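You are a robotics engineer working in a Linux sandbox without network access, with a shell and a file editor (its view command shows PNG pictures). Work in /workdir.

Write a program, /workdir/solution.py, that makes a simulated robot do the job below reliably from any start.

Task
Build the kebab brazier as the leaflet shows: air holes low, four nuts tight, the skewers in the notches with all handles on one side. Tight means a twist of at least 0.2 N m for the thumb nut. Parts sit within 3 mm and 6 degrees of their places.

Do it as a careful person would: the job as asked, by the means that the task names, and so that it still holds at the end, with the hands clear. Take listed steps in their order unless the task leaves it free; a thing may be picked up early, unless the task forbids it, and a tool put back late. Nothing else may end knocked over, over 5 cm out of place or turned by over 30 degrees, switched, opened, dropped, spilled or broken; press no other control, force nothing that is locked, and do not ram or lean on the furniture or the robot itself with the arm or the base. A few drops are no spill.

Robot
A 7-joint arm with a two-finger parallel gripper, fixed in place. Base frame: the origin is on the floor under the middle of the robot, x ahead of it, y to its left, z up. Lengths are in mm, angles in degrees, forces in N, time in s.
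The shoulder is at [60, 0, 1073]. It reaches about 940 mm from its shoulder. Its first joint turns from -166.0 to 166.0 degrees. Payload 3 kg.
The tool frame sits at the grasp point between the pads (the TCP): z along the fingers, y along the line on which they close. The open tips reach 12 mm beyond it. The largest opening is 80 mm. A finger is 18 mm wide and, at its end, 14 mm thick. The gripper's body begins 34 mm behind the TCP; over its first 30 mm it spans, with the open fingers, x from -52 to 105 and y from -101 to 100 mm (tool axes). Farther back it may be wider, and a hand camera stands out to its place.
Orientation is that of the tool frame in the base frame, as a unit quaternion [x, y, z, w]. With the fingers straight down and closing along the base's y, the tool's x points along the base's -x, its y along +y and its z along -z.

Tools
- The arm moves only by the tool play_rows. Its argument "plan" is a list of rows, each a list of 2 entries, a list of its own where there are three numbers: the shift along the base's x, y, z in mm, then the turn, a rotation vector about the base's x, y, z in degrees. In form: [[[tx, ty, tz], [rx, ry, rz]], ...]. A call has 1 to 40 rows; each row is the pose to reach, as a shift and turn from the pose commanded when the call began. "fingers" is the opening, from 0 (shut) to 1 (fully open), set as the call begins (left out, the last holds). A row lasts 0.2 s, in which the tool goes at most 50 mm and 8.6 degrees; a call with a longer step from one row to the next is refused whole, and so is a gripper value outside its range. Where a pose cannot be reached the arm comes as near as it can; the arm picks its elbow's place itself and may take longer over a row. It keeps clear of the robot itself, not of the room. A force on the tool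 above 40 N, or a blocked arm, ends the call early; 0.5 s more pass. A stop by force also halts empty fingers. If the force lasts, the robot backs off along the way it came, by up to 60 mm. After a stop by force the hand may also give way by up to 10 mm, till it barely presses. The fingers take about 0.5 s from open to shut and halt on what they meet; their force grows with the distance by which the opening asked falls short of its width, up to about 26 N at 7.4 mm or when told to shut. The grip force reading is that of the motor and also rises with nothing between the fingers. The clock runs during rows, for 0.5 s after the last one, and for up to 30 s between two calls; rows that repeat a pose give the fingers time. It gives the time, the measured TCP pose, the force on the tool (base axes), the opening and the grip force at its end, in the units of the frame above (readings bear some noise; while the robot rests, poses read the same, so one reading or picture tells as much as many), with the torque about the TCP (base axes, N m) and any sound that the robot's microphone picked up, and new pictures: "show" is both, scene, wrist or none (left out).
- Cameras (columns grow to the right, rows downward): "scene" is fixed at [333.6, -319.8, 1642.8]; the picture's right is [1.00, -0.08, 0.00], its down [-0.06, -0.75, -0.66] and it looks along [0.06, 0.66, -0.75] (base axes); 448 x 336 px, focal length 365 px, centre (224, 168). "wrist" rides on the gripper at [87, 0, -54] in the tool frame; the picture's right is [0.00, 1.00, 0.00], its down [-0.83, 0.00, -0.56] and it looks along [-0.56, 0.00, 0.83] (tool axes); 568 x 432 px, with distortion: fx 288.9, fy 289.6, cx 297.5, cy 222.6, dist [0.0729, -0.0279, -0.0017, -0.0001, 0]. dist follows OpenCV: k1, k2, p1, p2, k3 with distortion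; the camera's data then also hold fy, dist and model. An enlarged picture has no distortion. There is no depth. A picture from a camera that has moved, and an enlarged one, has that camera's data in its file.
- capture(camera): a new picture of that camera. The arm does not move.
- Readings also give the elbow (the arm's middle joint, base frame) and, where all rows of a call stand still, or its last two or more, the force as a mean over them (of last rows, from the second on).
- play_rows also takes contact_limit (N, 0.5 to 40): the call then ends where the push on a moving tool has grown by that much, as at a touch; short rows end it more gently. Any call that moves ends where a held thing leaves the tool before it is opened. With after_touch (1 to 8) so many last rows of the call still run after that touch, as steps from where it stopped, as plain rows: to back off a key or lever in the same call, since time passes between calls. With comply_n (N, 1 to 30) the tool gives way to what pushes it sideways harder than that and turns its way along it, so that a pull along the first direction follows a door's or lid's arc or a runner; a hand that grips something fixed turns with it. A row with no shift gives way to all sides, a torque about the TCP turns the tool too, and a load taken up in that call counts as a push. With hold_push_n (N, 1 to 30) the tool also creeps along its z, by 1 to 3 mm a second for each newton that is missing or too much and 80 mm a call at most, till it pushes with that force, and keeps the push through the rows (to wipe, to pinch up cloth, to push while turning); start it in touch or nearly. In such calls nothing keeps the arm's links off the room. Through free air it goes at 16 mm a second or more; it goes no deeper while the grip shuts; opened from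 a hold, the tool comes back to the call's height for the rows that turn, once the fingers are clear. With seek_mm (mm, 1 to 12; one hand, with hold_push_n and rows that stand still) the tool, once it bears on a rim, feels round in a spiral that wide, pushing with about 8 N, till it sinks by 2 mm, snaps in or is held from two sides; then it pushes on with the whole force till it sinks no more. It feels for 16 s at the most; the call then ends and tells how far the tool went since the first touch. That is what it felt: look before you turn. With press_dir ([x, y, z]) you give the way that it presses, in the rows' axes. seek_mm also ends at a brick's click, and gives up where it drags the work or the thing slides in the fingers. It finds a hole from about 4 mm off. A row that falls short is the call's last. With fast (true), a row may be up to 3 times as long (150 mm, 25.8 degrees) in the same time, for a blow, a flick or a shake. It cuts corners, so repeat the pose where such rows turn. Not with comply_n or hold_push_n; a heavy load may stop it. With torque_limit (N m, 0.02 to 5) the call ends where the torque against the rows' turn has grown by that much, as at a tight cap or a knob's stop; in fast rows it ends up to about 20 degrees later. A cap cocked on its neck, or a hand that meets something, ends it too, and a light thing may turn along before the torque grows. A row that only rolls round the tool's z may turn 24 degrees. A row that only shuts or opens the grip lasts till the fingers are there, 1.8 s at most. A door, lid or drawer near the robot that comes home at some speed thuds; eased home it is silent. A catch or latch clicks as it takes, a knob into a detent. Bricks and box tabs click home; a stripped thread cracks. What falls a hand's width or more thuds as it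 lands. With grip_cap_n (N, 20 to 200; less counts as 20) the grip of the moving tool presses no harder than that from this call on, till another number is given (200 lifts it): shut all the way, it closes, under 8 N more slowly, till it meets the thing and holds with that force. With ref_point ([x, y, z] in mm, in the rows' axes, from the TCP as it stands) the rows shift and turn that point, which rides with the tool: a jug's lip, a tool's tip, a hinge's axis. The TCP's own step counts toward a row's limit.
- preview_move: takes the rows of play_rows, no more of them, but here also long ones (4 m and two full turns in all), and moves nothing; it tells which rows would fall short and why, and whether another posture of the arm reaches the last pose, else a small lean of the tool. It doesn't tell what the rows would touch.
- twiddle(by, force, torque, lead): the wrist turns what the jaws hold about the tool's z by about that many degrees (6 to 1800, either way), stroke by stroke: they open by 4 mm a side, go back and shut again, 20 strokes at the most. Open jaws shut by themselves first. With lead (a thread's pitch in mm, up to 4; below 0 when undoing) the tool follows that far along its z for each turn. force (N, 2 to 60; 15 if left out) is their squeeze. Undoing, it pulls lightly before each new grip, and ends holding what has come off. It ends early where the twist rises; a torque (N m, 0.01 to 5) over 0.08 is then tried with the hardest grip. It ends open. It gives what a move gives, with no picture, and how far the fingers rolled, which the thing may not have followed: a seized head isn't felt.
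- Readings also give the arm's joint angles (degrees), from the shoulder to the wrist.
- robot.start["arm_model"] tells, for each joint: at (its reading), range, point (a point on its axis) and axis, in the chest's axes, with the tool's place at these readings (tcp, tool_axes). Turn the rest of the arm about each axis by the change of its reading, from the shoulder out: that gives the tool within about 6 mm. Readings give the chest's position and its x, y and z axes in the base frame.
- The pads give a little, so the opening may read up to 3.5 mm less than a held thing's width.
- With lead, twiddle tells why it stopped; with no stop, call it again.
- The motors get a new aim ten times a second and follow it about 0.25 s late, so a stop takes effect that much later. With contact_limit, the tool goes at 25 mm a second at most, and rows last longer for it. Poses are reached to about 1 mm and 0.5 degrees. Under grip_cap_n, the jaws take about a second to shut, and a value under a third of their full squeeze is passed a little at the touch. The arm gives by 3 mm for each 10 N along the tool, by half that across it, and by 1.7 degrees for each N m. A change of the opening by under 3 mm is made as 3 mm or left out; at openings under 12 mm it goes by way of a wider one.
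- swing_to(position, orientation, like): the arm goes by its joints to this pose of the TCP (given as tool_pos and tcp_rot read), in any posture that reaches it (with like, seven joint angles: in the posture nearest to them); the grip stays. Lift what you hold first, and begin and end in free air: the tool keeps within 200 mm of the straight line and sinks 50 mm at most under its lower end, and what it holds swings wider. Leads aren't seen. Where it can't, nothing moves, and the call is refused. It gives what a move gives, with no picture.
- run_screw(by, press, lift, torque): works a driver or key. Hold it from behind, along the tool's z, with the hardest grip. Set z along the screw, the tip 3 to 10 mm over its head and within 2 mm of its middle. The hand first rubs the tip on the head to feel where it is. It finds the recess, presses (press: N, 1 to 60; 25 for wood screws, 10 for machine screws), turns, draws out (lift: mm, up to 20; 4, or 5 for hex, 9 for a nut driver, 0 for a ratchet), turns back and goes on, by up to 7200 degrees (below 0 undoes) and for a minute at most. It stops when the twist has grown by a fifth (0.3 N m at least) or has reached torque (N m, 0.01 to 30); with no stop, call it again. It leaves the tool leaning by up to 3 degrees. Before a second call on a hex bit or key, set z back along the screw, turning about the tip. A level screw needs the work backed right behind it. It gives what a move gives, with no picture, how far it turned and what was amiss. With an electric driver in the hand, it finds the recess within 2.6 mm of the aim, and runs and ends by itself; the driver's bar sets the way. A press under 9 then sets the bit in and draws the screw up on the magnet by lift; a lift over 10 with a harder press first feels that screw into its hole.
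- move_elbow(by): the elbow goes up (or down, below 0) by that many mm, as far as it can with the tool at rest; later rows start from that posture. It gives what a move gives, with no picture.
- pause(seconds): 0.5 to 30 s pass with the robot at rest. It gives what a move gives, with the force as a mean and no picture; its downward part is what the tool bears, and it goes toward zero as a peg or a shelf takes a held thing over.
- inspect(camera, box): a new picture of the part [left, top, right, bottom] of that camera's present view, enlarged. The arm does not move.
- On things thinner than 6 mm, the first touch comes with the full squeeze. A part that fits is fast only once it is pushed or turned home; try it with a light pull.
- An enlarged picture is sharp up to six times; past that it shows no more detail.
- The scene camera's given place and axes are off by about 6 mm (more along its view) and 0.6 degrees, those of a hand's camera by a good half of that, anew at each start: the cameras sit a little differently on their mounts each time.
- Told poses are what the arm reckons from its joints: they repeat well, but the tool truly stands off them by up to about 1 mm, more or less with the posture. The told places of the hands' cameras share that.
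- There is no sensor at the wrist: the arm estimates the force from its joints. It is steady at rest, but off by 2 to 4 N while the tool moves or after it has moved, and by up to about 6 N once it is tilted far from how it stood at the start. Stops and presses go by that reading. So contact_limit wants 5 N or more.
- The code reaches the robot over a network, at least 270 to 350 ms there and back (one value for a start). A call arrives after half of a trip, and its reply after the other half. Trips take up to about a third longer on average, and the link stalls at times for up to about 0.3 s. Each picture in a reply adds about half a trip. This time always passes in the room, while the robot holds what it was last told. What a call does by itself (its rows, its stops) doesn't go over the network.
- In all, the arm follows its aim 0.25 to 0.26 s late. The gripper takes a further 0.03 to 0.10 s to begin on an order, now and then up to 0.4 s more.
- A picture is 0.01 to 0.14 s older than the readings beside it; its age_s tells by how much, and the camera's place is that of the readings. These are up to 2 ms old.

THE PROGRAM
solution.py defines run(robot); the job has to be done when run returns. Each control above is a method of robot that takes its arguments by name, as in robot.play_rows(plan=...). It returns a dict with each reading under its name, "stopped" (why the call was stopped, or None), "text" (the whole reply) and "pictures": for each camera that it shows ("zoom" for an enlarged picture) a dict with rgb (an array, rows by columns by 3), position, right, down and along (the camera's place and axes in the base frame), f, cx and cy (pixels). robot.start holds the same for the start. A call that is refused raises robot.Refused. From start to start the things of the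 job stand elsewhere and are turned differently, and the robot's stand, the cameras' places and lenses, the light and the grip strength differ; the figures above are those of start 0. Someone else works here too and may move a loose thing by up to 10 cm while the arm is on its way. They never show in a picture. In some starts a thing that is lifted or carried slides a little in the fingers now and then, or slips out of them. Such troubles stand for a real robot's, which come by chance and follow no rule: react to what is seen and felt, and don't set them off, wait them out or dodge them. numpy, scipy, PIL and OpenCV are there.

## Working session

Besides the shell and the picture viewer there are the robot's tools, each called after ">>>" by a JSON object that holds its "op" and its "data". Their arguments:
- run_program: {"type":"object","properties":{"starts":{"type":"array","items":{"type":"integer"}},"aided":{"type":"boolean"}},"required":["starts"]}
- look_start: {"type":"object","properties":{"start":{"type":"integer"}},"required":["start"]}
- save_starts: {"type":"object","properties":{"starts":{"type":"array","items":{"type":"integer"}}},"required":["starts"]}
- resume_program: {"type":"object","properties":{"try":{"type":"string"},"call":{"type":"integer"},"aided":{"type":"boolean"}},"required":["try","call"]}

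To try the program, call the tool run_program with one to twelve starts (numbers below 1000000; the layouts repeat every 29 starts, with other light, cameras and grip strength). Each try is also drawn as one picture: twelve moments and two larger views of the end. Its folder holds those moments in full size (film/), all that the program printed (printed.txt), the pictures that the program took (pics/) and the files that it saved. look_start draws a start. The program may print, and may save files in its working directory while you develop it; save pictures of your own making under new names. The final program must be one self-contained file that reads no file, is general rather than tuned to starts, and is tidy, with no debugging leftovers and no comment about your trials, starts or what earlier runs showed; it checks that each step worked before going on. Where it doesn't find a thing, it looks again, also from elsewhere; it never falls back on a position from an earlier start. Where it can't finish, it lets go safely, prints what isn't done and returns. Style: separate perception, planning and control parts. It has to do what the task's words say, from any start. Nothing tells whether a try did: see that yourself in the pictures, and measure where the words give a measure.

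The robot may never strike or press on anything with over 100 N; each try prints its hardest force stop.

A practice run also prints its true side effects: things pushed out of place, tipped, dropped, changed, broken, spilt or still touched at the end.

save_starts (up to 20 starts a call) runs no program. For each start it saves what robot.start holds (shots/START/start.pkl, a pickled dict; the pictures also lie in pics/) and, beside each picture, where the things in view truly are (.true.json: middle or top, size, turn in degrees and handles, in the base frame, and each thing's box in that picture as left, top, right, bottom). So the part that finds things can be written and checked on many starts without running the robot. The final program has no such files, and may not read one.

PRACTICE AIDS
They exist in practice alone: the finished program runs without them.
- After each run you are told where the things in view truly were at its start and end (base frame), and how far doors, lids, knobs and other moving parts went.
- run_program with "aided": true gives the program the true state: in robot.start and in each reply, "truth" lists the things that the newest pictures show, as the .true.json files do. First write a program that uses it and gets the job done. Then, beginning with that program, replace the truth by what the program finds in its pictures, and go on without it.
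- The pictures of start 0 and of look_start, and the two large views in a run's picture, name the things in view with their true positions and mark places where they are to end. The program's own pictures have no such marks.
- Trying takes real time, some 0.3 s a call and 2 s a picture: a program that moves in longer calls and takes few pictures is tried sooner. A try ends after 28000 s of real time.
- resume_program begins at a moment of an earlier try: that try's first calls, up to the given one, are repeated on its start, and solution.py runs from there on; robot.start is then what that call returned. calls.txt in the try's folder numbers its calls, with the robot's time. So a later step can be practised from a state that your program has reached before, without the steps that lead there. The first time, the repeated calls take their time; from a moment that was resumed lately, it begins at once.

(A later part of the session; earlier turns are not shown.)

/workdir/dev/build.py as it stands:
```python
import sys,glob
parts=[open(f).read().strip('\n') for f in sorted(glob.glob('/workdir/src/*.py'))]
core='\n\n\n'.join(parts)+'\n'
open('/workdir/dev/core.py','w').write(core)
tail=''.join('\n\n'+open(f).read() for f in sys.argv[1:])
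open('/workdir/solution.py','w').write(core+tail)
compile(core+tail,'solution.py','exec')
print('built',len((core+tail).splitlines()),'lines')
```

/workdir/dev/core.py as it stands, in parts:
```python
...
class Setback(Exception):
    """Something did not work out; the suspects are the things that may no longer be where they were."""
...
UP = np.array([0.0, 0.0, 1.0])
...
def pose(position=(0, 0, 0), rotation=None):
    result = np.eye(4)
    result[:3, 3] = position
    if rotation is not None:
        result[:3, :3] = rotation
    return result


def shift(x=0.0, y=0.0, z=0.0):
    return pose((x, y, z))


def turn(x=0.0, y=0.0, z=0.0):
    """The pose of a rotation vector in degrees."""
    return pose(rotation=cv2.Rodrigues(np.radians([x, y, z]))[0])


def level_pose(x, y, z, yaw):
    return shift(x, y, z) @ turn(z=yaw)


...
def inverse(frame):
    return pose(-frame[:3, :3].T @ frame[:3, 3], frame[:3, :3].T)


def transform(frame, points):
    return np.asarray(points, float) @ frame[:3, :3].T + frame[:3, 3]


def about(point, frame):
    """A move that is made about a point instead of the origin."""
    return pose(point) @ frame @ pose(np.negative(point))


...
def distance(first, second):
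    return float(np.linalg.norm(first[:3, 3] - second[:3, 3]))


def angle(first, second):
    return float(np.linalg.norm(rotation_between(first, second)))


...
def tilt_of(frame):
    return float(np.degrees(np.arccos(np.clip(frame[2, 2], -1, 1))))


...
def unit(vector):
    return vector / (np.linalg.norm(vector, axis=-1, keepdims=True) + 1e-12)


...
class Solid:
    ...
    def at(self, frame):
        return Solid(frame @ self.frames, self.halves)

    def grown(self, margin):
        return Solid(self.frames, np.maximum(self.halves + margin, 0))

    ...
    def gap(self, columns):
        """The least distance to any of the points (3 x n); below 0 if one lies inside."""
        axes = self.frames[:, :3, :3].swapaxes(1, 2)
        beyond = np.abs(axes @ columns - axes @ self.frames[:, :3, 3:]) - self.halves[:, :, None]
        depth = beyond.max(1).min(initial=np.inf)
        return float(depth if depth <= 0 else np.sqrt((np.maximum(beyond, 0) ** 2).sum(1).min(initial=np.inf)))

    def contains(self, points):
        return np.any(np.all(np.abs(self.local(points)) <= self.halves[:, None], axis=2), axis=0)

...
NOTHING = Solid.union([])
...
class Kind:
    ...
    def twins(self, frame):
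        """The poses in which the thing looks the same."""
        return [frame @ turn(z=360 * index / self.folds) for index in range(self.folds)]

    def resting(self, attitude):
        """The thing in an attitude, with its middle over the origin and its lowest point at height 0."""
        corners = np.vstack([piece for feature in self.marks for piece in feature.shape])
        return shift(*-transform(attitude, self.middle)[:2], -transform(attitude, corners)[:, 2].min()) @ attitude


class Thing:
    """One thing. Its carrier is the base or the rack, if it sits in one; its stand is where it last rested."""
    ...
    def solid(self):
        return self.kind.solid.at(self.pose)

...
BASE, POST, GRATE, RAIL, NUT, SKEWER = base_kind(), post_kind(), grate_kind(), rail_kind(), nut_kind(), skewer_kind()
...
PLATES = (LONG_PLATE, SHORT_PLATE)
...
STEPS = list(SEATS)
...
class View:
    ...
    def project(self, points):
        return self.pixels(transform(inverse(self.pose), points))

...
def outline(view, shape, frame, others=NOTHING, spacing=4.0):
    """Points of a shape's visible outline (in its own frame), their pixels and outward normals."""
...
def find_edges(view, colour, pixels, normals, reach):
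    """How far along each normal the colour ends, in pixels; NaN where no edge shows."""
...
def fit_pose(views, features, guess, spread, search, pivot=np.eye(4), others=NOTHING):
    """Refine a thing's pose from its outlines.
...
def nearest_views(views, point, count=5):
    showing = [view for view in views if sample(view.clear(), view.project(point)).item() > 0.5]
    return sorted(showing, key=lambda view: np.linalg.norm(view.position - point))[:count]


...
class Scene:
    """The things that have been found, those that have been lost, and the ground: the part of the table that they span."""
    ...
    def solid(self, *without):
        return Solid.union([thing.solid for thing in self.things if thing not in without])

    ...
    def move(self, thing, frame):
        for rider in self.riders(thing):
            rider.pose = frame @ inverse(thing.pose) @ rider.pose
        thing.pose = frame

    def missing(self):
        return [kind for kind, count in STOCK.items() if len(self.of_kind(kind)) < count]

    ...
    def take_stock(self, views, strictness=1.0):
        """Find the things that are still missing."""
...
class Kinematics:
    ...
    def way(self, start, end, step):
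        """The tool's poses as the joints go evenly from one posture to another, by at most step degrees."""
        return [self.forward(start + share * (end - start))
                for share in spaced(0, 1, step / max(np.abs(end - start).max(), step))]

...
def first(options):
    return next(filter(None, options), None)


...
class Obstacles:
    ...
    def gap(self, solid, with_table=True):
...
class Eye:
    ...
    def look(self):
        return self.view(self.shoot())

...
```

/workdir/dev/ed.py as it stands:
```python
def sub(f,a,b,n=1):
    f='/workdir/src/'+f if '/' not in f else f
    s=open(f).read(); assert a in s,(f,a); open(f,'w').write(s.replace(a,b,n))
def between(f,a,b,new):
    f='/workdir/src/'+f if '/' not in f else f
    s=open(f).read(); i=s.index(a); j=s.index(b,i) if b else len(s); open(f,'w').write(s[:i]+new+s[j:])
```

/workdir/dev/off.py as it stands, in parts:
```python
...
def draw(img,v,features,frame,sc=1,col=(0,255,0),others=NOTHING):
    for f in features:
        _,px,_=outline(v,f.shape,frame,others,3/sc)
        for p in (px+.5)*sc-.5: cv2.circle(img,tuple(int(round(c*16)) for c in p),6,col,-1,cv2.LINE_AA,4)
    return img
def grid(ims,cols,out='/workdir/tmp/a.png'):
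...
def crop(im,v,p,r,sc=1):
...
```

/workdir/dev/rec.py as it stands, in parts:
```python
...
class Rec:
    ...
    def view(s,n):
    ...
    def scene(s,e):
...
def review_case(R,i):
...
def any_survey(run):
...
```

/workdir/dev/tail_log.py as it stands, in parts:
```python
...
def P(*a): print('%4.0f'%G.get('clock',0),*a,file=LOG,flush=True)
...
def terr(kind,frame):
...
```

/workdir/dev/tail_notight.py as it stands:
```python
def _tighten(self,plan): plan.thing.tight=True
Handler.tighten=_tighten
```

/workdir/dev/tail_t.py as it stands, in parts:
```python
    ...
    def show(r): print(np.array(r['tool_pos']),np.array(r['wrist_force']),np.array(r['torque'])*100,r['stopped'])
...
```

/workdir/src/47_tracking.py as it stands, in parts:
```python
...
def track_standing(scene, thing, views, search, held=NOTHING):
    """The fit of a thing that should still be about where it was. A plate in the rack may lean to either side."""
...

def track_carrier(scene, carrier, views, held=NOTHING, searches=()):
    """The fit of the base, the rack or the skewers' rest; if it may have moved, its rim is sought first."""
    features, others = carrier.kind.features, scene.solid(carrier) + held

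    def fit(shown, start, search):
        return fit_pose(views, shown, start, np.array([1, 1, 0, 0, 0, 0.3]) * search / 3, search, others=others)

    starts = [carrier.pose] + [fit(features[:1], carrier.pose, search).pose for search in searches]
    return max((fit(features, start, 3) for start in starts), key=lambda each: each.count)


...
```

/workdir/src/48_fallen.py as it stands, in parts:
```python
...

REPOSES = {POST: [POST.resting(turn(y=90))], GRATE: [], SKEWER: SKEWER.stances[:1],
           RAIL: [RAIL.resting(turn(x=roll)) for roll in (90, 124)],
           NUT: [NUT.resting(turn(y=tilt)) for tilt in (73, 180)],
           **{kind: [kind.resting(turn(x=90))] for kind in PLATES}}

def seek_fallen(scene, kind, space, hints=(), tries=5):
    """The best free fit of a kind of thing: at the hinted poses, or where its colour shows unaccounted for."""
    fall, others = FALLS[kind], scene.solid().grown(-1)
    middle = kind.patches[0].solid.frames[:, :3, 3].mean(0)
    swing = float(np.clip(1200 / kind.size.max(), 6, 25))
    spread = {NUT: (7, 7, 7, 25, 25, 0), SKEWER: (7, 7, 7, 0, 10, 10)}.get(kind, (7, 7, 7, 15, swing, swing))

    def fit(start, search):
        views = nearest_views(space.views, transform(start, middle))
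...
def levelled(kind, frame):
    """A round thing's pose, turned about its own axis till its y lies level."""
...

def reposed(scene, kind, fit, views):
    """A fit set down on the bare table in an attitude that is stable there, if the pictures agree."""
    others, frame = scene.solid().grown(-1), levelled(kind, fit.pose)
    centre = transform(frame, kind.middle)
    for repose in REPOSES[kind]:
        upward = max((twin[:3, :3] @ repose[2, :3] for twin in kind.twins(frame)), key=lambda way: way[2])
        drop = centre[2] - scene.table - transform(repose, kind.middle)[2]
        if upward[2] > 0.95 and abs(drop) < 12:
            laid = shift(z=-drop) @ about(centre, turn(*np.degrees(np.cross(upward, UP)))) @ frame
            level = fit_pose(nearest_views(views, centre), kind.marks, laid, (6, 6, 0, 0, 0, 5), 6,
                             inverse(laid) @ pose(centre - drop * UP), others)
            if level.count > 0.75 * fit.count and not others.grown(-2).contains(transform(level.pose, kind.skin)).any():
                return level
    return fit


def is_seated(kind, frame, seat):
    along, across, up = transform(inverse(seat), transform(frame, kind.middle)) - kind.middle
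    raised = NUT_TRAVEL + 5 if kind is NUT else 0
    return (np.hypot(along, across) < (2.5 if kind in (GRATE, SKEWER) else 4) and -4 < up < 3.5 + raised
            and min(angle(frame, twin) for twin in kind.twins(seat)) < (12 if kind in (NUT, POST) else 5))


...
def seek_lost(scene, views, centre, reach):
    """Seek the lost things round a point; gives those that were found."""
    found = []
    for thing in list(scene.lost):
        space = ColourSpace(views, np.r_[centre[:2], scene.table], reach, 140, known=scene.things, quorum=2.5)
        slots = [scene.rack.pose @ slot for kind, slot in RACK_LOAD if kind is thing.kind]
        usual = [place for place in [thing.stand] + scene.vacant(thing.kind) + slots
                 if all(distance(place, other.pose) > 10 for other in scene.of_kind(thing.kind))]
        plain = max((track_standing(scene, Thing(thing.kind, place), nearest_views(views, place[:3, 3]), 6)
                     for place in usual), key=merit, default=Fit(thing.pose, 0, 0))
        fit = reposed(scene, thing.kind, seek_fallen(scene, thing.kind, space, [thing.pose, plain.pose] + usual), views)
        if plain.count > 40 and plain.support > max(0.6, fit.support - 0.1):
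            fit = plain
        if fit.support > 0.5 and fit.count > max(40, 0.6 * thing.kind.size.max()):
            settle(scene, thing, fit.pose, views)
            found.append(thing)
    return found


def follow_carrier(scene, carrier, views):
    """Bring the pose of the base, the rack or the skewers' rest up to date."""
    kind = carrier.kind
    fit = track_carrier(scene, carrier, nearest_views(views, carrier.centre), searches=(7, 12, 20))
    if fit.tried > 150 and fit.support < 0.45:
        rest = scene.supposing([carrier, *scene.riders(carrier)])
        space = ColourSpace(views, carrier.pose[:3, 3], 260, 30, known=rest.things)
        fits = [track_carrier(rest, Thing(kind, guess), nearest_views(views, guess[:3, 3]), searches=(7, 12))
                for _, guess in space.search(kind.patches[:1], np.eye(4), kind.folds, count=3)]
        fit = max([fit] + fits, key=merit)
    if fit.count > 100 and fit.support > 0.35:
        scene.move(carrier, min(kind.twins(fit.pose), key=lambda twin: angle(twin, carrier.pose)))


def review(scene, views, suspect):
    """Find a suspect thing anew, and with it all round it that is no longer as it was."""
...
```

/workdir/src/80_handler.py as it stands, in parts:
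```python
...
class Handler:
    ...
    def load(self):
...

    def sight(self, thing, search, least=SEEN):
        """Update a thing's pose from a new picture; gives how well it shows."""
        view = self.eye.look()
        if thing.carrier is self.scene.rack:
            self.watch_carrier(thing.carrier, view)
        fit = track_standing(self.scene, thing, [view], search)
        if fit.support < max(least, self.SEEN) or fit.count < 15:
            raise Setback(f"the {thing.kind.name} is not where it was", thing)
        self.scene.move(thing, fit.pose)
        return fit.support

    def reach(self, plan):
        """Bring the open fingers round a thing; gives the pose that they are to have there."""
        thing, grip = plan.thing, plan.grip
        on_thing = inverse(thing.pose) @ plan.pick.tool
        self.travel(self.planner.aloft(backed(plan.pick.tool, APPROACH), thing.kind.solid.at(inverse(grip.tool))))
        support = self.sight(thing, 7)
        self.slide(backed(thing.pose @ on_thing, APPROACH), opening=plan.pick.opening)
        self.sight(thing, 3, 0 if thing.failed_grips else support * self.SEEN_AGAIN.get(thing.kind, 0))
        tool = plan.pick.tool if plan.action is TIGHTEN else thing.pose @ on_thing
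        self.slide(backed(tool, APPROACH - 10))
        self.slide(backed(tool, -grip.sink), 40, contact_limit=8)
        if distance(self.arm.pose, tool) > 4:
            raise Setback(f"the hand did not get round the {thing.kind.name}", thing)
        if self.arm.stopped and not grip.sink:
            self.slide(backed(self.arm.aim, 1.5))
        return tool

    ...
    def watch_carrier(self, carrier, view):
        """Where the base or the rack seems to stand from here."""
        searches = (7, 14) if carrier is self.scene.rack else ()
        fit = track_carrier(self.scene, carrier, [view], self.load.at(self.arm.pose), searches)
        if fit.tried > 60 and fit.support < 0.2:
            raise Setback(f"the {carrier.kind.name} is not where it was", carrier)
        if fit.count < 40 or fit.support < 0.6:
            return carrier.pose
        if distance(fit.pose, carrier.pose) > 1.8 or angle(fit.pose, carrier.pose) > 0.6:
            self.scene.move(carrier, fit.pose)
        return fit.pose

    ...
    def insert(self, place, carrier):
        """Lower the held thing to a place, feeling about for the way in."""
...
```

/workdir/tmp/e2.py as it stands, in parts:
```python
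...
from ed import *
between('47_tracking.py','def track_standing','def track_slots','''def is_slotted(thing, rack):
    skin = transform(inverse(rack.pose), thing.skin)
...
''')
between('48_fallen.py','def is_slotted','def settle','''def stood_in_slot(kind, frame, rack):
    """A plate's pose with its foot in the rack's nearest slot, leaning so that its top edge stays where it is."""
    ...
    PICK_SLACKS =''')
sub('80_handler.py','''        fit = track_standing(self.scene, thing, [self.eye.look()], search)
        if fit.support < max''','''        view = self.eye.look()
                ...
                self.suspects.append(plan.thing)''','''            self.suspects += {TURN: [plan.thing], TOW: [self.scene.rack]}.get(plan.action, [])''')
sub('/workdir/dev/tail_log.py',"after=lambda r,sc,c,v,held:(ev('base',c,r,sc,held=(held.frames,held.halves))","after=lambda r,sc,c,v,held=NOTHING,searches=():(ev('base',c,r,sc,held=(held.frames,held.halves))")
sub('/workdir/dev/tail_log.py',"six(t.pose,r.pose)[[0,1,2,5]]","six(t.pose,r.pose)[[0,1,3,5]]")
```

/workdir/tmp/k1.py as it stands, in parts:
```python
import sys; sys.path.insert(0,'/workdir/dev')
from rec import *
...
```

```bash
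cd /workdir; python3 - <<'EOF'
import sys; sys.path.insert(0,'/workdir/dev')
from ed import *
sub('47_tracking.py','held=NOTHING, searches=()):','held=NOTHING, asides=()):')
sub('47_tracking.py','''if it may have moved, its rim is sought first."""''','''where it may have moved aside, its rim is sought first."""''')
sub('47_tracking.py','[fit(features[:1], carrier.pose, search).pose for search in searches]','[fit(features[:1], carrier.pose @ shift(y=aside), 13).pose for aside in asides]')
sub('48_fallen.py','searches=(7, 12, 20))','asides=(0, 10, -10, 22, -22))')
sub('48_fallen.py','searches=(7, 12))','asides=(0, 10, -10))')
sub('80_handler.py','searches = (7, 14) if','asides = (0, 10, -10) if')
sub('80_handler.py','self.load.at(self.arm.pose), searches)','self.load.at(self.arm.pose), asides)')
sub('/workdir/dev/tail_log.py','searches=()','asides=()')
sub('/workdir/tmp/k1.py','(7,14)','(0,10,-10)')
EOF
python3 dev/build.py dev/tail_log.py dev/tail_notight.py; dev/par2.sh tmp/k1.py 039_start73 039_start76 | cut -c1-130 | grep "73 2\|73 18"; cat > tmp/r2.py <<'EOF'
import sys; sys.path.insert(0,'/workdir/dev')
from rec import *
np.set_printoptions(suppress=True,precision=1)
for a in sys.argv[1:]:
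    run,ix=a.split(':'); R=Rec(run)
    for i in (range(len(R.d['reviews'])) if ix=='all' else map(int,ix.split(','))):
        sc,views,t,truth=review_case(R,i); before={x:x.pose.copy() for x in sc.things+sc.lost+[t]}; t0=time.time(); review(sc,views,t)
        print(run,i,t.kind.name,'%.0fs'%(time.time()-t0),'lost',[x.kind.name for x in sc.lost],*['| %s %s t%.0f %s'%(x.kind.name,x.carrier and x.carrier.kind.name,tilt_of(x.pose),terr(x.kind,x.pose,truth) if x.kind in STEPS else distance(x.pose,before[x])) for x in sc.things if x is t or distance(x.pose,before[x])>1.5],flush=True)
EOF
dev/par2.sh tmp/r2.py 039_start73:0 039_start76:all
```

```text
built 2629 lines
73 184 short rack 660/815 [ 0.2 -8.3 -0.9] err None | 131/136 tilt 6.0/7 [-0.2  0.3] old 59/134
73 186 short rack 742/1040 [-0.7 -8.6 -1. ] err None | 140/144 tilt 6.6/7 [0.  0.2] old 89/180
73 205 short rack 645/783 [-0.4 -9.8 -0.1] err None | 104/138 tilt 9.2/7 [24.6 -1. ] old 76/144
73 207 short rack 737/1002 [ -1.6 -10.1  -0.1] err None | 103/146 tilt 8.8/7 [33.5 -0.5] old 84/166
73 226 short rack 588/706 [ -0.8 -10.2  -0.1] err None | 91/144 tilt 10.0/7 [27.7 -1.2] old 79/152
73 228 short rack 848/994 [ -1.3 -10.2  -0.1] err None | 57/150 tilt 5.2/7 [33.7 -5.1] old 75/154
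73 248 short rack 458/529 [ -1.2 -10.5   0. ] err None | 34/61 tilt 171.4/0 [-13.7  -3.1] old 33/59
73 250 short rack 459/800 [ -4.5 -11.4  -0.3] err None | 93/166 tilt 169.5/0 [9.8 6.8] old 104/161
73 285 short rack 633/802 [-14.9   0.6  -0. ] err None | 31/44 tilt 90.0/90 [ 0.1 -1.2] old 46/57
73 287 short rack 813/964 [-14.5  -0.2  -0.1] err None | 58/85 tilt 90.0/90 [ 0.1 -0.5] old 74/107
039_start73 0 short plate 25s lost [] | rack None t0 8.317365865808554 | short plate rack t0 [ 0.1  0.4  0.1 -0.1] | post base t0 [0.8 0.7 0.1 0.2] | post base t0 [ 0.6  0.8  0.1 -0. ] | short plate rack t6 [-0.1 -0.3 -0.  -0.1] | grate None t0 [-1.1  1.2 -0.4  0.4]
039_start76 0 long plate 5s lost [] | long plate rack t6 [-0.5 -0.3 -1.1  0.3]
039_start76 1 long plate 5s lost [] | long plate rack t5 [-0.5 -0.6 -1.   0.3]
039_start76 2 long plate 5s lost [] | long plate rack t5 [-0.5 -0.7 -1.   0.3]
039_start76 3 long plate 5s lost [] | long plate rack t6 [-0.4 -0.3 -1.1  0.3]
039_start76 4 long plate 5s lost [] | long plate rack t5 [-0.4 -0.6 -1.   0.3]
```

```bash
cd /workdir; grep -n "PLAN\|SETBACK" runs/039_start71/out.txt | cut -c1-150 | sed -n 5,16p; awk '/PLAN.*seat rail/{c++} c==1' runs/039_start71/out.txt | cut -c1-150 | head -70
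```

```text
37: 249 PLAN #119 seat long plate [-266.   57.    5.] -> [  0. -55.  18.] w3 x27 p0 r0>p0 r0 t0 cost 1 open 23.0 16.0
50: 292 PLAN #141 seat long plate [-266.   99.    5.] -> [-0. 55. 18.] w3 x36 p-6 r4>p-6 r0 t0 cost 14 open 23.0 16.0
77: 386 PLAN #189 seat short plate [-202.   15.    5.] -> [115.   0.  18.] w3 x0 p0 r0>p0 r0 t0 cost 1 open 23.0 16.0
90: 432 PLAN #211 seat short plate [-330.   15.    5.] -> [-115.    0.   18.] w3 x0 p0 r0>p0 r0 t0 cost 1 open 23.0 16.0
103: 476 PLAN #233 seat grate [-310.  -81.    0.] -> [ 0.  0. 18.] w8 x0 p0 r0>p0 r0 t0 cost 0 open 28.0 21.0
112: 524 PLAN #253 seat rail [-363. -161.    0.] -> [-0. 55. 80.] w6 x0 p0 r0>p0 r0 t0 cost 2 open 26.0 19.0
148: 764 SETBACK #315 the rail does not go in [array([ 0.,  0., 50.]), array([-363., -161.,    9.])]
158: 815 PLAN #341 seat rail [-339. -162.   -0.] -> [-0. 55. 80.] w6 x0 p6 r0>p6 r0 t0 cost 3 open 26.0 19.0
179: 927 PLAN #383 seat rail [-357. -234.   -0.] -> [  0. -55.  80.] w6 x0 p0 r0>p0 r0 t0 cost 2 open 26.0 19.0
192: 981 PLAN #412 seat nut [  28. -169.   -0.] -> [-115.   55.   86.] w26 x0 p0 r0>p0 r0 t0 cost 0 open 46.0 39.0
201:1018 PLAN #432 tighten nut [-115.   55.   93.] -> [-115.   55.   93.] w26 x0 p0 r0>p0 r0 t0 cost 0 open 39.0 39.0
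202:1018 PLAN #432 seat nut [ 103. -147.   -0.] -> [-115.  -55.   86.] w26 x0 p0 r0>p0 r0 t0 cost 0 open 46.0 39.0
 524 PLAN #253 seat rail [-363. -161.    0.] -> [-0. 55. 80.] w6 x0 p0 r0>p0 r0 t0 cost 2 open 26.0 19.0
 529   see #256 rail 144/144 [-0.1  0.4  0.   0.1] ERR [ 0.  -0.9 -0.9] yaw -0.5 tilt 0/0
 532   see #258 rail 164/195 [-0.  -2.   0.  -0.3] ERR [-37.5  42.4  -0.9] yaw 0.2 tilt 0/0
 539   grasped 5.7
 547   base #266 0/0 [0. 0. 0.]
 549   held #268 255/327 [ 1.5  0.1 -0.6  0.1 -0.3 -0.1] ERR [-39.3  39.    0. ] yaw -0.2 tilt 0/0
 555   lower 6 gap 13.3 F [ 0.  -0.1 -3.5] o 5.7 stopped in row 5: the force on
 573   feel [-3.1, -0.6, -3.0] 
 591   feel [-2.3, 1.5, -0.2] 
 594   held #275 260/338 [ 2.3  0.2 -0.2  0.   3.4 -0.1] ERR [-38.3  36.   -3.3] yaw -0.2 tilt 3/4
 604   lower 6 gap 14.6 F [-0.9 -0.2 -3. ] o 5.7 stopped in row 4: the force on
 607   STOP play_rows stopped in row 3: it sank and bears again, or is held from two sides; the commanded pose is now the measured one [593.3 528.8 84
 607   feel [-0.8, 0.5, -5.6]  it sank and bears again, or is held from two sides; 
 625   feel [-1.9, 1.4, -0.2] 
 628   held #282 246/337 [ 4.  -0.1 -0.2 -0.2  1.8  0.1] ERR [-34.4  33.6  -2.4] yaw -0.1 tilt 2/2
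 634   lower 6 gap 17.5 F [-0.9 -0.5 -3.5] o 5.7 stopped in row 4: the force on
 637   STOP play_rows stopped in row 3: it sank and bears again, or is held from two sides; the commanded pose is now the measured one [591.4 533.2 84
 637   feel [-0.3, 0.8, -8.6]  it sank and bears again, or is held from two sides; 
 655   feel [-2.2, 2.1, -0.2] 
 658   held #289 283/351 [ 4.7 -0.  -0.3 -0.1  1.7 -0.1] ERR [-30.9  30.5  -1.9] yaw 0.4 tilt 2/2
 664   lower 6 gap 16.6 F [-1.   1.  -3.5] o 5.7 stopped in row 4: the force on
 667   STOP play_rows stopped in row 3: it sank and bears again, or is held from two sides; the commanded pose is now the measured one [585.7 534.  84
 667   feel [0.2, 0.6, -8.4]  it sank and bears again, or is held from two sides; 
 685   feel [-2.4, 1.7, -0.3] 
 688   held #296 288/348 [ 2.5  0.  -0.3 -0.1  0.6  0.1] ERR [-28.2  28.9  -0.6] yaw 0.1 tilt 0/1
 694   lower 6 gap 16.1 F [-1.   0.6 -2.9] o 5.7 stopped in row 4: the force on
 698   STOP play_rows stopped in row 3: it sank and bears again, or is held from two sides; the commanded pose is now the measured one [583.7 539.  84
 698   feel [0.2, 1.0, -7.7]  it sank and bears again, or is held from two sides; 
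 715   feel [-2.2, 2.5, -0.2] 
 718   held #303 286/340 [ 1.4 -0.1 -0.   0.   2.4 -0.1] ERR [-28.   27.1  -1.7] yaw -0.4 tilt 3/3
 724   lower 6 gap 19.2 F [ 0.   1.2 -4.2] o 5.7 stopped in row 3: the force on
 728   STOP play_rows stopped in row 3: it sank and bears again, or is held from two sides; the commanded pose is now the measured one [586.6 537.3 84
 728   feel [0.7, 1.0, -9.8]  it sank and bears again, or is held from two sides; 
 745   feel [-2.2, 1.2, -0.1] 
 753   held #312 298/333 [ 0.8 -0.2  1.   0.2  1.8  0.1] ERR [-25.5  27.7  -1.7] yaw 0.3 tilt 2/1
 762   lower 6 gap -0.2 F [-0.1  0.9 -3.2] o 5.7 stopped in row 20: the force o
 764 SETBACK #315 the rail does not go in [array([ 0.,  0., 50.]), array([-363., -161.,    9.])]
 790 REVIEW #329 base
 790   chk base 300/321 [ 0.3 -0.5  0.  -0.1] 
 815 REVIEW #341 rail
 815   chk rail 513/550 [-0.3  0.1  0.   0. ] ERR [-0.1 -1.1 -0.9] yaw -0.4 tilt 0/0
 815   seek rail 817/1024
 815   chk rail 401/499 [ 1.2 -0.   0.  -0.4] ERR [-24.   26.5  -0.9] yaw 0.1 tilt 0/0
 815   chk rail 0/0 [0. 0. 0. 0.] ERR [ 306.7 -155.3   79.1] yaw 3.9 tilt 0/0
 815   chk rail 0/0 [0. 0. 0. 0.] ERR [384.6 -77.6  79.1] yaw 3.9 tilt 0/0
 815   FOUND rail [-339. -162.    9.] tilt 0 None ERR [-8.8  9.1 -0.9] yaw 0.1 tilt 0/0
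```

```bash
cd /workdir; cat > tmp/k4.py <<'EOF'
import sys; sys.path.insert(0,'/workdir/dev')
from rec import *
np.set_printoptions(suppress=True,precision=1)
R=Rec('039_start71'); sc,views,t,truth=review_case(R,1)
tr=min((x for x in truth if x['name']=='notched rail'),key=lambda x:np.linalg.norm(x['centre']-t.centre)); P=level_pose(*tr['centre'][:2],740,tr['yaw']); P=min(RAIL.twins(P),key=lambda p:angle(p,t.pose))
print(transform(inverse(P),t.pose[:3,3]))
o=sc.solid(t).grown(-1)
for dx in (-38,-24,-12,0,12,24,38):
    print(dx,[('%d/%d %.1f'%(*f[1:],transform(inverse(P),f.pose[:3,3])[0])) for F in (RAIL.features,RAIL.marks,RAIL.details) for f in [fit_pose(views,F,P@shift(dx),(3,3,0,0,0,1),4,others=o)]])
ims=[]
for v in views:
    im=show(v,2); draw(im,v,RAIL.features,P,2,(0,255,0),o); ims.append(crop(im,v,t.centre,200,2))
grid(ims,2)
EOF
python3 tmp/k4.py
```

```text
[-36.9  -0.7  -0.9]
-38 ['398/501 -36.2', '602/936 -37.2', '560/892 -37.2']
-24 ['421/502 -23.2', '586/936 -25.8', '521/892 -25.5']
-12 ['456/504 -8.1', '612/936 -13.1', '545/891 -11.8']
0 ['504/504 0.8', '766/938 0.8', '674/894 0.8']
12 ['455/505 10.3', '616/941 10.5', '572/896 9.4']
24 ['424/507 22.7', '580/942 23.5', '530/899 23.6']
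38 ['401/511 37.3', '593/948 38.8', '537/904 38.7']
```

View /workdir/tmp/a.png

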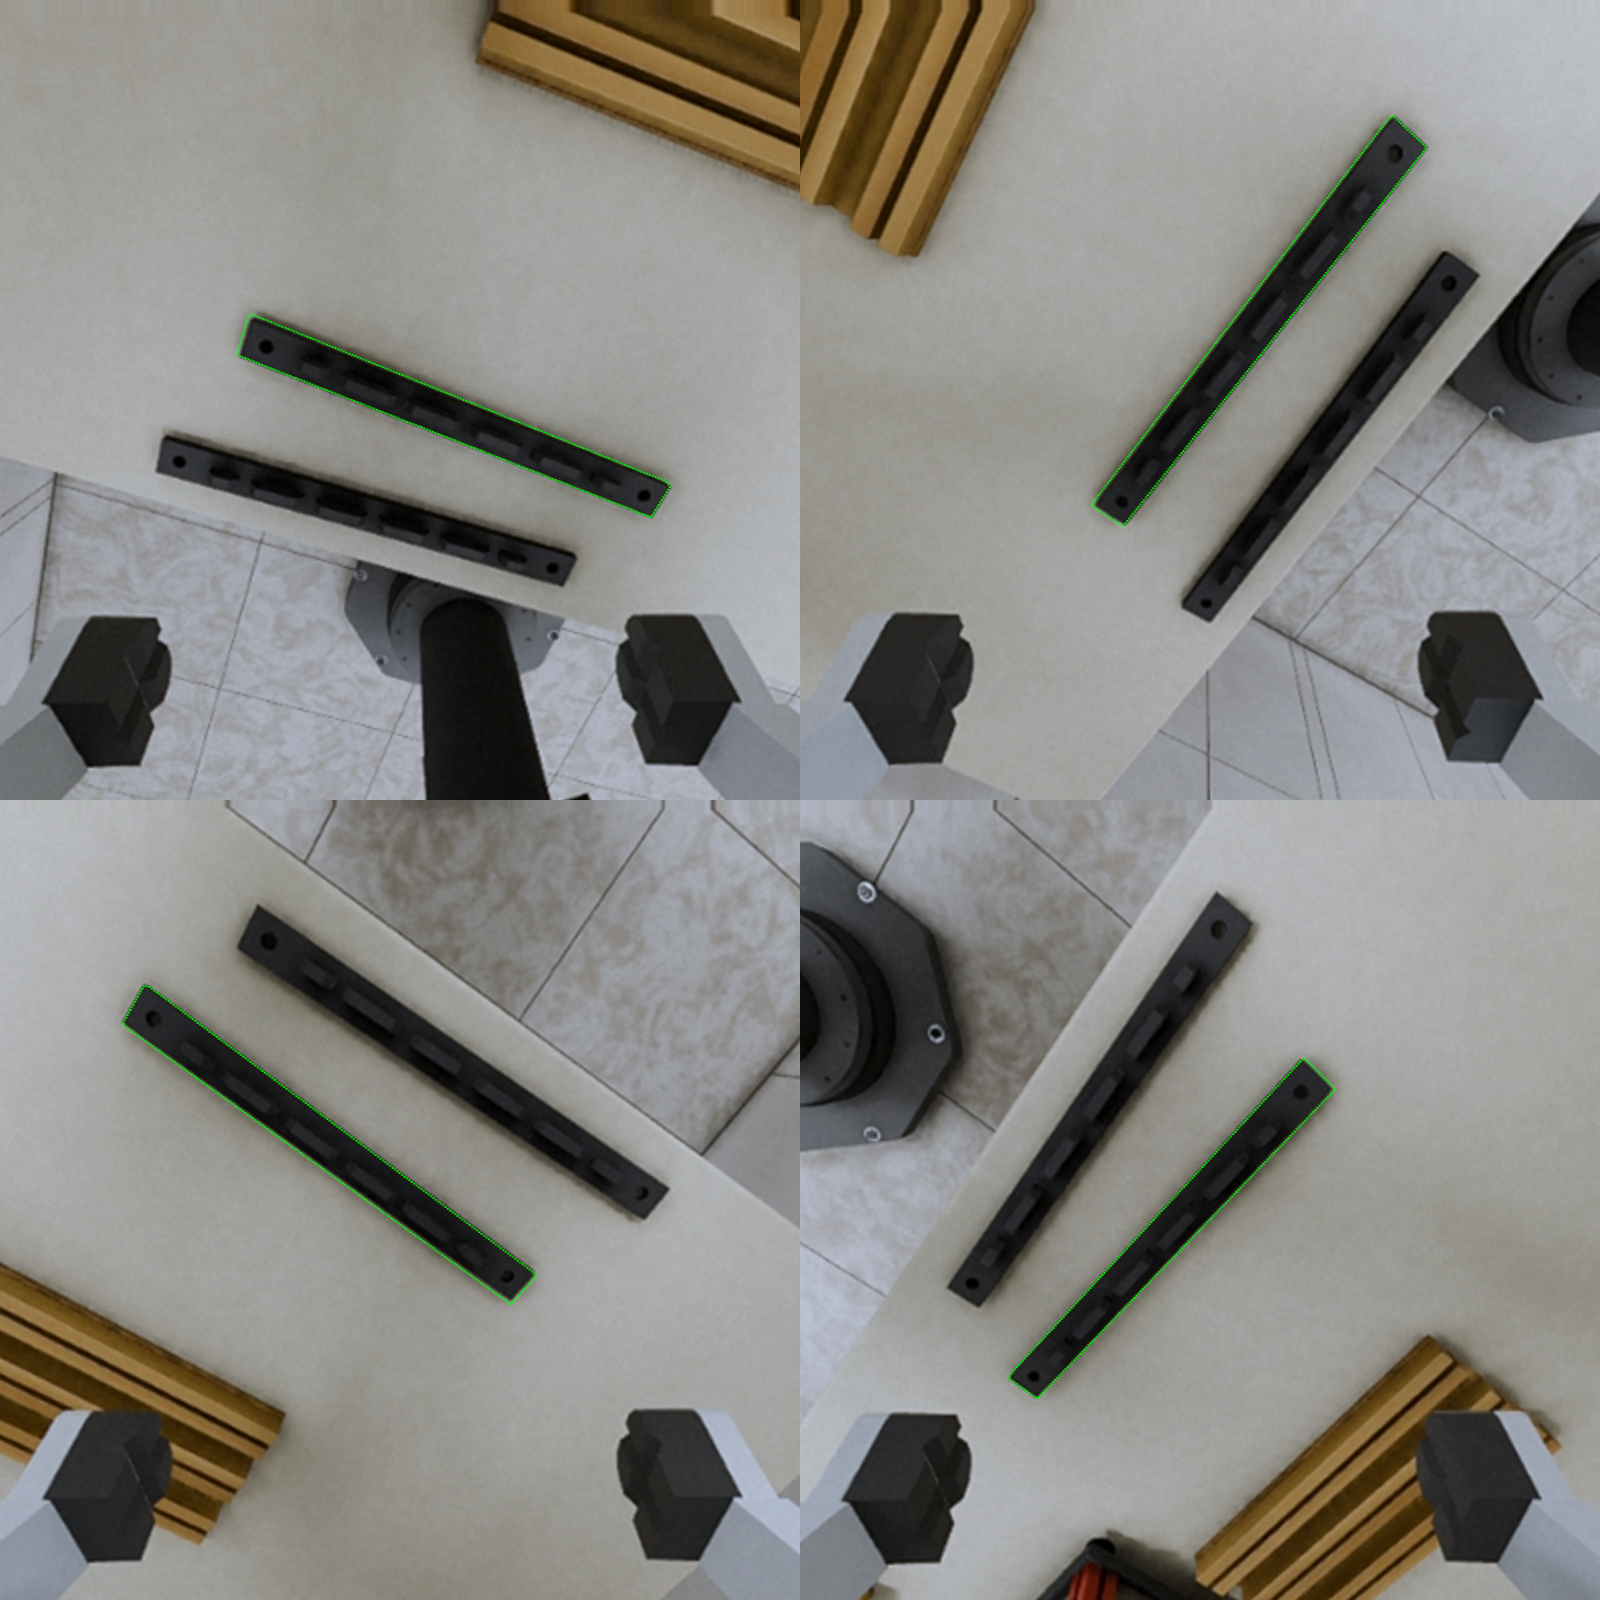

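```bash
cd /workdir; python3 - <<'EOF'
import sys; sys.path.insert(0,'/workdir/dev')
from ed import *
between('48_fallen.py','        plain = max((track_standing','        if plain.count > 40','''        fit = reposed(scene, thing.kind, seek_fallen(scene, thing.kind, space, [thing.pose] + usual), views)
        plain = max((track_standing(scene, Thing(thing.kind, place), nearest_views(views, place[:3, 3]), 6)
                     for place in usual + [fit.pose] * (fit.count > 0 and tilt_of(fit.pose) < 12)), key=merit, default=fit)
''')
sub('47_tracking.py','def track_carrier','''def end_support(scene, thing, view):
    """The share of a thing's crosswise edges that show. Its sides look the same wherever it has slid along them."""
    found = []
    for feature in thing.kind.features:
        points, pixels, normals = outline(view, feature.shape, thing.pose, scene.solid(thing), 2.0)
        lengthwise = unit(view.project(transform(thing.pose @ shift(1), points)) - pixels)
        crosswise = np.abs(np.sum(lengthwise * normals, axis=1)) > 0.7
        found += list(np.isfinite(find_edges(view, feature.colour, pixels[crosswise], normals[crosswise], 2.5)))
    return np.mean(found) if len(found) > 5 else 1.0


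def track_carrier''')
EOF
sed -i 's/usual + \[fit.pose\] \* (fit.count > 0 and tilt_of(fit.pose) < 12))/usual + [fit.pose] * bool(fit.count and tilt_of(fit.pose) < 12))/' src/48_fallen.py
python3 dev/build.py dev/tail_log.py dev/tail_notight.py
cat > tmp/k5.py <<'EOF'
import sys; sys.path.insert(0,'/workdir/dev')
from rec import *
for run in sys.argv[1:]:
    try: R=Rec(run)
    except Exception: continue
    out=[]; rv={n for r in R.d.get('reviews',[]) for n in r['shots']}
    for e in R.events:
        if e['what']=='standing' and e['kind'] in('rail','grate','skewer') and e['scene'] and e['n'] not in rv and 10<R.shots[e['n']]['opening']<50:
            sc=R.scene(e); t=[x for x in sc.things if np.allclose(x.pose,e['guess']) and x.carrier is None]; tool=R.shots[e['n']]['tool']
            if not t or tool[2,3]>740+110: continue
            t=t[0]; t.pose=e['fit'][0]; er=terr(t.kind,t.pose,R.shots[e['n']]['truth']); bad=er is not None and np.linalg.norm(er[:3])>7
            out.append('%s%s%d/%d'%('!!' if bad else '',e['kind'][0],100*end_support(sc,t,R.view(e['n'])),100*e['fit'][1]/max(e['fit'][2],1)))
    print(run,*out,flush=True)
EOF
dev/par2.sh tmp/k5.py $(cd runs; ls -d 03[3-9]* 027* 023*); python3 tmp/r2.py 039_start71:1
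```

```text
built 2640 lines
023_start0
023_start10
023_start5 g71/44 r100/100 r100/100
027_start0 g78/72 r100/100 r100/100 s88/85 s84/86 s79/83 s77/86 s91/83
027_start11 g94/57 r100/100 r100/100 s87/82 s82/84 s71/92 s87/76 s100/99
027_start15 g59/50 r100/100 r100/100
027_start3 g55/94 r100/100 r100/100 !!r0/63 !!r0/66 !!r0/67 !!r0/66 !!r0/65 !!r6/66 !!r0/60 !!r0/59
033_start1
035_start1
036_start1
037_start33 g97/87 r100/100 r100/100
037_start35
037_start40 g94/80 r100/100 r100/100 s85/85 s87/87 s71/93 s91/90 s100/100
039_start62 s76/65
039_start70 s55/92 g95/84 r100/100 r100/100 s75/96 s84/78 s70/72 s100/99 s76/93
039_start72 g94/72 r100/100 r100/100 s85/85 s85/88 s82/86 s85/94 s84/90
039_start74 g95/87 r100/100 r100/100 s83/88 s90/91 s78/91 s67/77 s85/88
039_start76 s64/87
023_start1 g89/100 r100/100 r100/100 s84/80 s85/77 s80/76 s86/75 s82/76
023_start2 g73/30 g74/33 g75/26 g74/30 g74/28 g81/43 r100/100 r100/100 s87/80 s89/83 s87/80 s80/80 s55/86
023_start8 g64/44 r100/100 r100/100 s83/80 s84/82 s80/82 s86/82 s86/82 s84/81
027_start10 g58/99 r100/100 r100/100 s84/83 s83/82 s84/82 s68/89 s79/80
027_start12 s58/90 g68/92 r100/100 r100/100 s76/93 s95/67 s90/60 s100/90 s88/73
027_start18 s90/83 s77/84 !!g56/93 r100/100 r100/100 s76/95 s93/85 s86/75 s70/62 s91/67
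027_start7 g85/93 r100/100 r100/100 s84/82 s80/81 s86/85 s86/86 s64/90 s75/93
034_start1
036_start0
037_start31 g95/89 r100/100 r100/100 s89/95 s93/90 s90/84 s87/88 s75/96
037_start34 g94/79 r100/100 r100/100 s91/87 s76/96 s91/86 s76/75 s66/68
037_start38 g95/84 r100/100 r100/100 s84/90 s84/87 s84/87 s75/77 s70/60 !!s56/78
038_start33
039_start64 g94/83 r100/100 r100/100 s85/87 s85/86 s85/86 s88/91 s70/97
039_start68 g96/87 r100/100 r100/100 s97/88 s92/89 s84/86 s68/90 s78/95
039_start71 g93/72 !!r0/84 !!r0/93 r100/100 s90/88 s81/85 s87/94 s77/66 s68/93
039_start73
039_start75 g95/86 r100/100 r100/100 s84/86 s85/86 s76/85 s100/81 s100/99
039_start77 g90/75 r100/100 r100/100
039_start71 1 rail 5s lost [] | rail None t0 [-8.9  9.2 -0.9  0.1]
```

```bash
cd /workdir; cat > tmp/k6.py <<'EOF'
import sys; sys.path.insert(0,'/workdir/dev')
import rec; from rec import *
import core
np.set_printoptions(suppress=True,precision=1)
run,i=sys.argv[1].split(':'); R=Rec(run); sc,views,t,truth=review_case(R,int(i))
for name in ('seek_fallen','reposed','track_standing'):
    def w(f,name=name):
        def g(*a,**k):
            r=f(*a,**k); print(name,r[1:],terr(t.kind,r.pose,truth),'tilt %.1f'%tilt_of(r.pose)); return r
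        return g
    setattr(core,name,w(getattr(core,name)))
core.review(sc,views,t); print(terr(t.kind,t.pose,truth))
EOF
python3 tmp/k6.py 039_start71:1
```

```text
track_standing (513, 550) [-0.1 -1.1 -0.9 -0.4] tilt 0.0
seek_fallen (817, 1024) [1.6 0.4 0.2 0.1] tilt 19.7
reposed (817, 1024) [1.6 0.4 0.2 0.1] tilt 19.7
track_standing (401, 499) [-24.   26.5  -0.9   0.1] tilt 0.0
track_standing (0, 0) [ 306.7 -155.3   79.1    3.9] tilt 0.0
track_standing (0, 0) [384.6 -77.6  79.1   3.9] tilt 0.0
[-8.9  9.2 -0.9  0.1]
```

```bash
cd /workdir; python3 - <<'EOF'
import sys; sys.path.insert(0,'/workdir/dev')
from ed import *
between('48_fallen.py','REPOSES = ','def seek_fallen','''REPOSES = {POST: [POST.resting(turn(y=tilt)) for tilt in (0, 90)],
           GRATE: [np.eye(4)],
           RAIL: [RAIL.resting(turn(x=roll)) for roll in (0, 90, 124)],
           NUT: [NUT.resting(turn(y=tilt)) for tilt in (0, 73, 180)],
           SKEWER: SKEWER.stances[:1],
           **{kind: [kind.resting(turn(x=90))] for kind in PLATES}}


''')
between('48_fallen.py','def reposed','def is_seated','''def reposed(scene, kind, fit, views):
    """A fit set down on the bare table in an attitude that is stable there, if the pictures agree."""
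    others, frame = scene.solid().grown(-1), levelled(kind, fit.pose)
    centre, levels = transform(frame, kind.middle), []
    propped = others.gap(transform(frame, kind.skin).T) < 6
    for repose in REPOSES[kind]:
        upward = max((twin[:3, :3] @ repose[2, :3] for twin in kind.twins(frame)), key=lambda way: way[2])
        slant = np.degrees(np.arccos(min(upward[2], 1)))
        drop = centre[2] - scene.table - transform(repose, kind.middle)[2]
        if slant < (18 if propped else 35) and abs(drop) < 12:
            laid = shift(z=-drop) @ about(centre, turn(*slant * unit(np.cross(upward, UP)))) @ frame
            level = fit_pose(nearest_views(views, centre), kind.marks, laid, (6, 6, 0, 0, 0, 5), 6,
                             inverse(laid) @ pose(centre - drop * UP), others)
            if level.count > 0.75 * fit.count and not others.grown(-2).contains(transform(level.pose, kind.skin)).any():
                levels.append(level)
    return max(levels, key=merit, default=fit)


''')
between('80_handler.py','    def sight(self','    def reach(','''    def sight(self, thing, search, before=None):
        """Update a thing's pose from a new picture; gives how well it shows. It should show about as well as before."""
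        view = self.eye.look()
        if thing.carrier is self.scene.rack:
            self.watch_carrier(thing.carrier, view)
        fit = track_standing(self.scene, thing, [view], search)
        if fit.support < self.SEEN or fit.count < 15:
            raise Setback(f"the {thing.kind.name} is not where it was", thing)
        self.scene.move(thing, fit.pose)
        if before is not None and thing.kind in self.SEEN_AGAIN and (
                fit.support < before * self.SEEN_AGAIN[thing.kind] or end_support(self.scene, thing, view) < self.SEEN):
            raise Setback(f"the {thing.kind.name} seems to have been moved", thing)
        return fit.support

''')
sub('80_handler.py','self.sight(thing, 3, 0 if thing.failed_grips else support * self.SEEN_AGAIN.get(thing.kind, 0))','self.sight(thing, 3, None if thing.failed_grips else support)')
EOF
python3 dev/build.py dev/tail_log.py dev/tail_notight.py; python3 tmp/k6.py 039_start71:1; cat tmp/f2.sh; bash tmp/f2.sh "rail nut post" 2>&1 | tail -50
```

```text
built 2647 lines
track_standing (513, 550) [-0.1 -1.1 -0.9 -0.4] tilt 0.0
seek_fallen (817, 1024) [1.6 0.4 0.2 0.1] tilt 19.7
reposed (770, 937) [ 0.1 -1.1 -0.9  0.1] tilt 0.0
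track_standing (401, 499) [-24.   26.5  -0.9   0.1] tilt 0.0
track_standing (0, 0) [ 306.7 -155.3   79.1    3.9] tilt 0.0
track_standing (0, 0) [384.6 -77.6  79.1   3.9] tilt 0.0
track_standing (504, 504) [ 0.1 -1.1 -0.9  0.1] tilt 0.0
[ 0.1 -1.1 -0.9  0.1]
cd /workdir; export OMP_NUM_THREADS=1 OPENBLAS_NUM_THREADS=1
python3 tmp/f2.py "$1" 0 > tmp/f2_0.txt 2>&1 & python3 tmp/f2.py "$1" 1 > tmp/f2_1.txt 2>&1; wait
cat tmp/f2_0.txt tmp/f2_1.txt | grep -v '^ok'; echo ok: $(cat tmp/f2_0.txt tmp/f2_1.txt | grep -c '^ok')
ok: 0
```

```bash
cd /workdir; cat tmp/f2.py; cat tmp/f2_0.txt | head
```

```text
import sys,os; sys.path.insert(0,'/workdir/dev')
from rec import *
import core,glob
if os.environ.get('PATCH'): exec(open(os.environ['PATCH']).read(),core.__dict__)
kinds=sys.argv[1].split(','); part=int(sys.argv[2]); rows=[]
def judge(tag,kind,f,truth,dt):
    T=[t for t in truth if t['name']==NAMES[kind.name]]; c=transform(f.pose,kind.middle); t=min(T,key=lambda t:np.linalg.norm(c-t['centre']),default=None)
    err=np.linalg.norm(c-t['centre']) if t else -1; tl=tilt_of(f.pose)
    bad=f.support<=.5 or f.count<=40 or (t and (err>4 or (kind not in (SKEWER,) and abs(tl-t['tilt'])>8 and not(kind is POST and abs(180-tl-t['tilt'])<8))))
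    print('BAD' if bad else 'ok ',tag,kind.name,'%d/%d'%f[1:],'err %.1f tilt %.0f/%s %.0fs'%(err,tl,t and t['tilt'],dt),flush=True)
for s in (0,1,8,10,13,16)[part::2]:
    R=Rec(f'028_start{s}'); found=pickle.load(open(f'/workdir/tmp/fall{s}.pkl','rb'))
    for i,d in enumerate(R.d['drops']):
        if d['kind'] not in kinds: continue
        kind=KINDS[d['kind']]; sc=R.scene(d); views=[R.view(n) for n in d['shots']]
        for j,(k,p) in found.items():
            if j<i:
                f=fit_pose(nearest_views(views,p[:3,3]) or views,KINDS[k].marks,p,(3,3,3,3,3,3),6,pose(KINDS[k].middle)); sc.things.append(Thing(KINDS[k],f.pose))
        t0=time.time(); space=ColourSpace(views,np.r_[d['place'][:2],sc.table],330,140,known=sc.things,quorum=2.5); f=core.seek_fallen(sc,kind,space)
        judge(f'{s}:{i}',kind,f,[t for n in d['shots'] for t in R.shots[n]['truth']],time.time()-t0)
for d in sorted(glob.glob('/workdir/runs/029_*'))[part::2]:
    R=Rec(d.split('/')[-1]); n=0
    for i,r in enumerate(R.d.get('reviews',[])):
        if r['suspect'][0] not in kinds: continue
        n+=1
        if n>3: break
        sc,views,t,truth=review_case(R,i); got=[]; old=core.seek_fallen
        def spy(*a,**k): f=old(*a,**k); got.append((a[1],f)); return f
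        core.seek_fallen=spy; t0=time.time(); core.review(sc,views,t); core.seek_fallen=old
        for k,f in got: judge(d[-11:]+':%d'%i,k,f,truth,time.time()-t0)
```

```bash
cd /workdir; cat > tmp/m1.py <<'EOF'
import sys,resource; sys.path.insert(0,'/workdir/dev')
from rec import *
rss=lambda: resource.getrusage(resource.RUSAGE_SELF).ru_maxrss//1024
print('start',rss()); vs,B,T=any_survey('039_start73'); print(len(vs),rss()); sc=Scene(B); sc.take_stock(vs); print(rss(),sc.missing(),[len(v.cues) for v in vs])
EOF
python3 tmp/m1.py; free -m; python3 dev/build.py dev/tail_log.py dev/tail_notight.py
```

```text
start 89
13 145
332 [] [8, 6, 6, 3, 5, 4, 4, 7, 4, 9, 7, 8, 6]
               total        used        free      shared  buff/cache   available
Mem:            3984         389        3273          13         558        3594
Swap:              0           0           0
built 2647 lines
```

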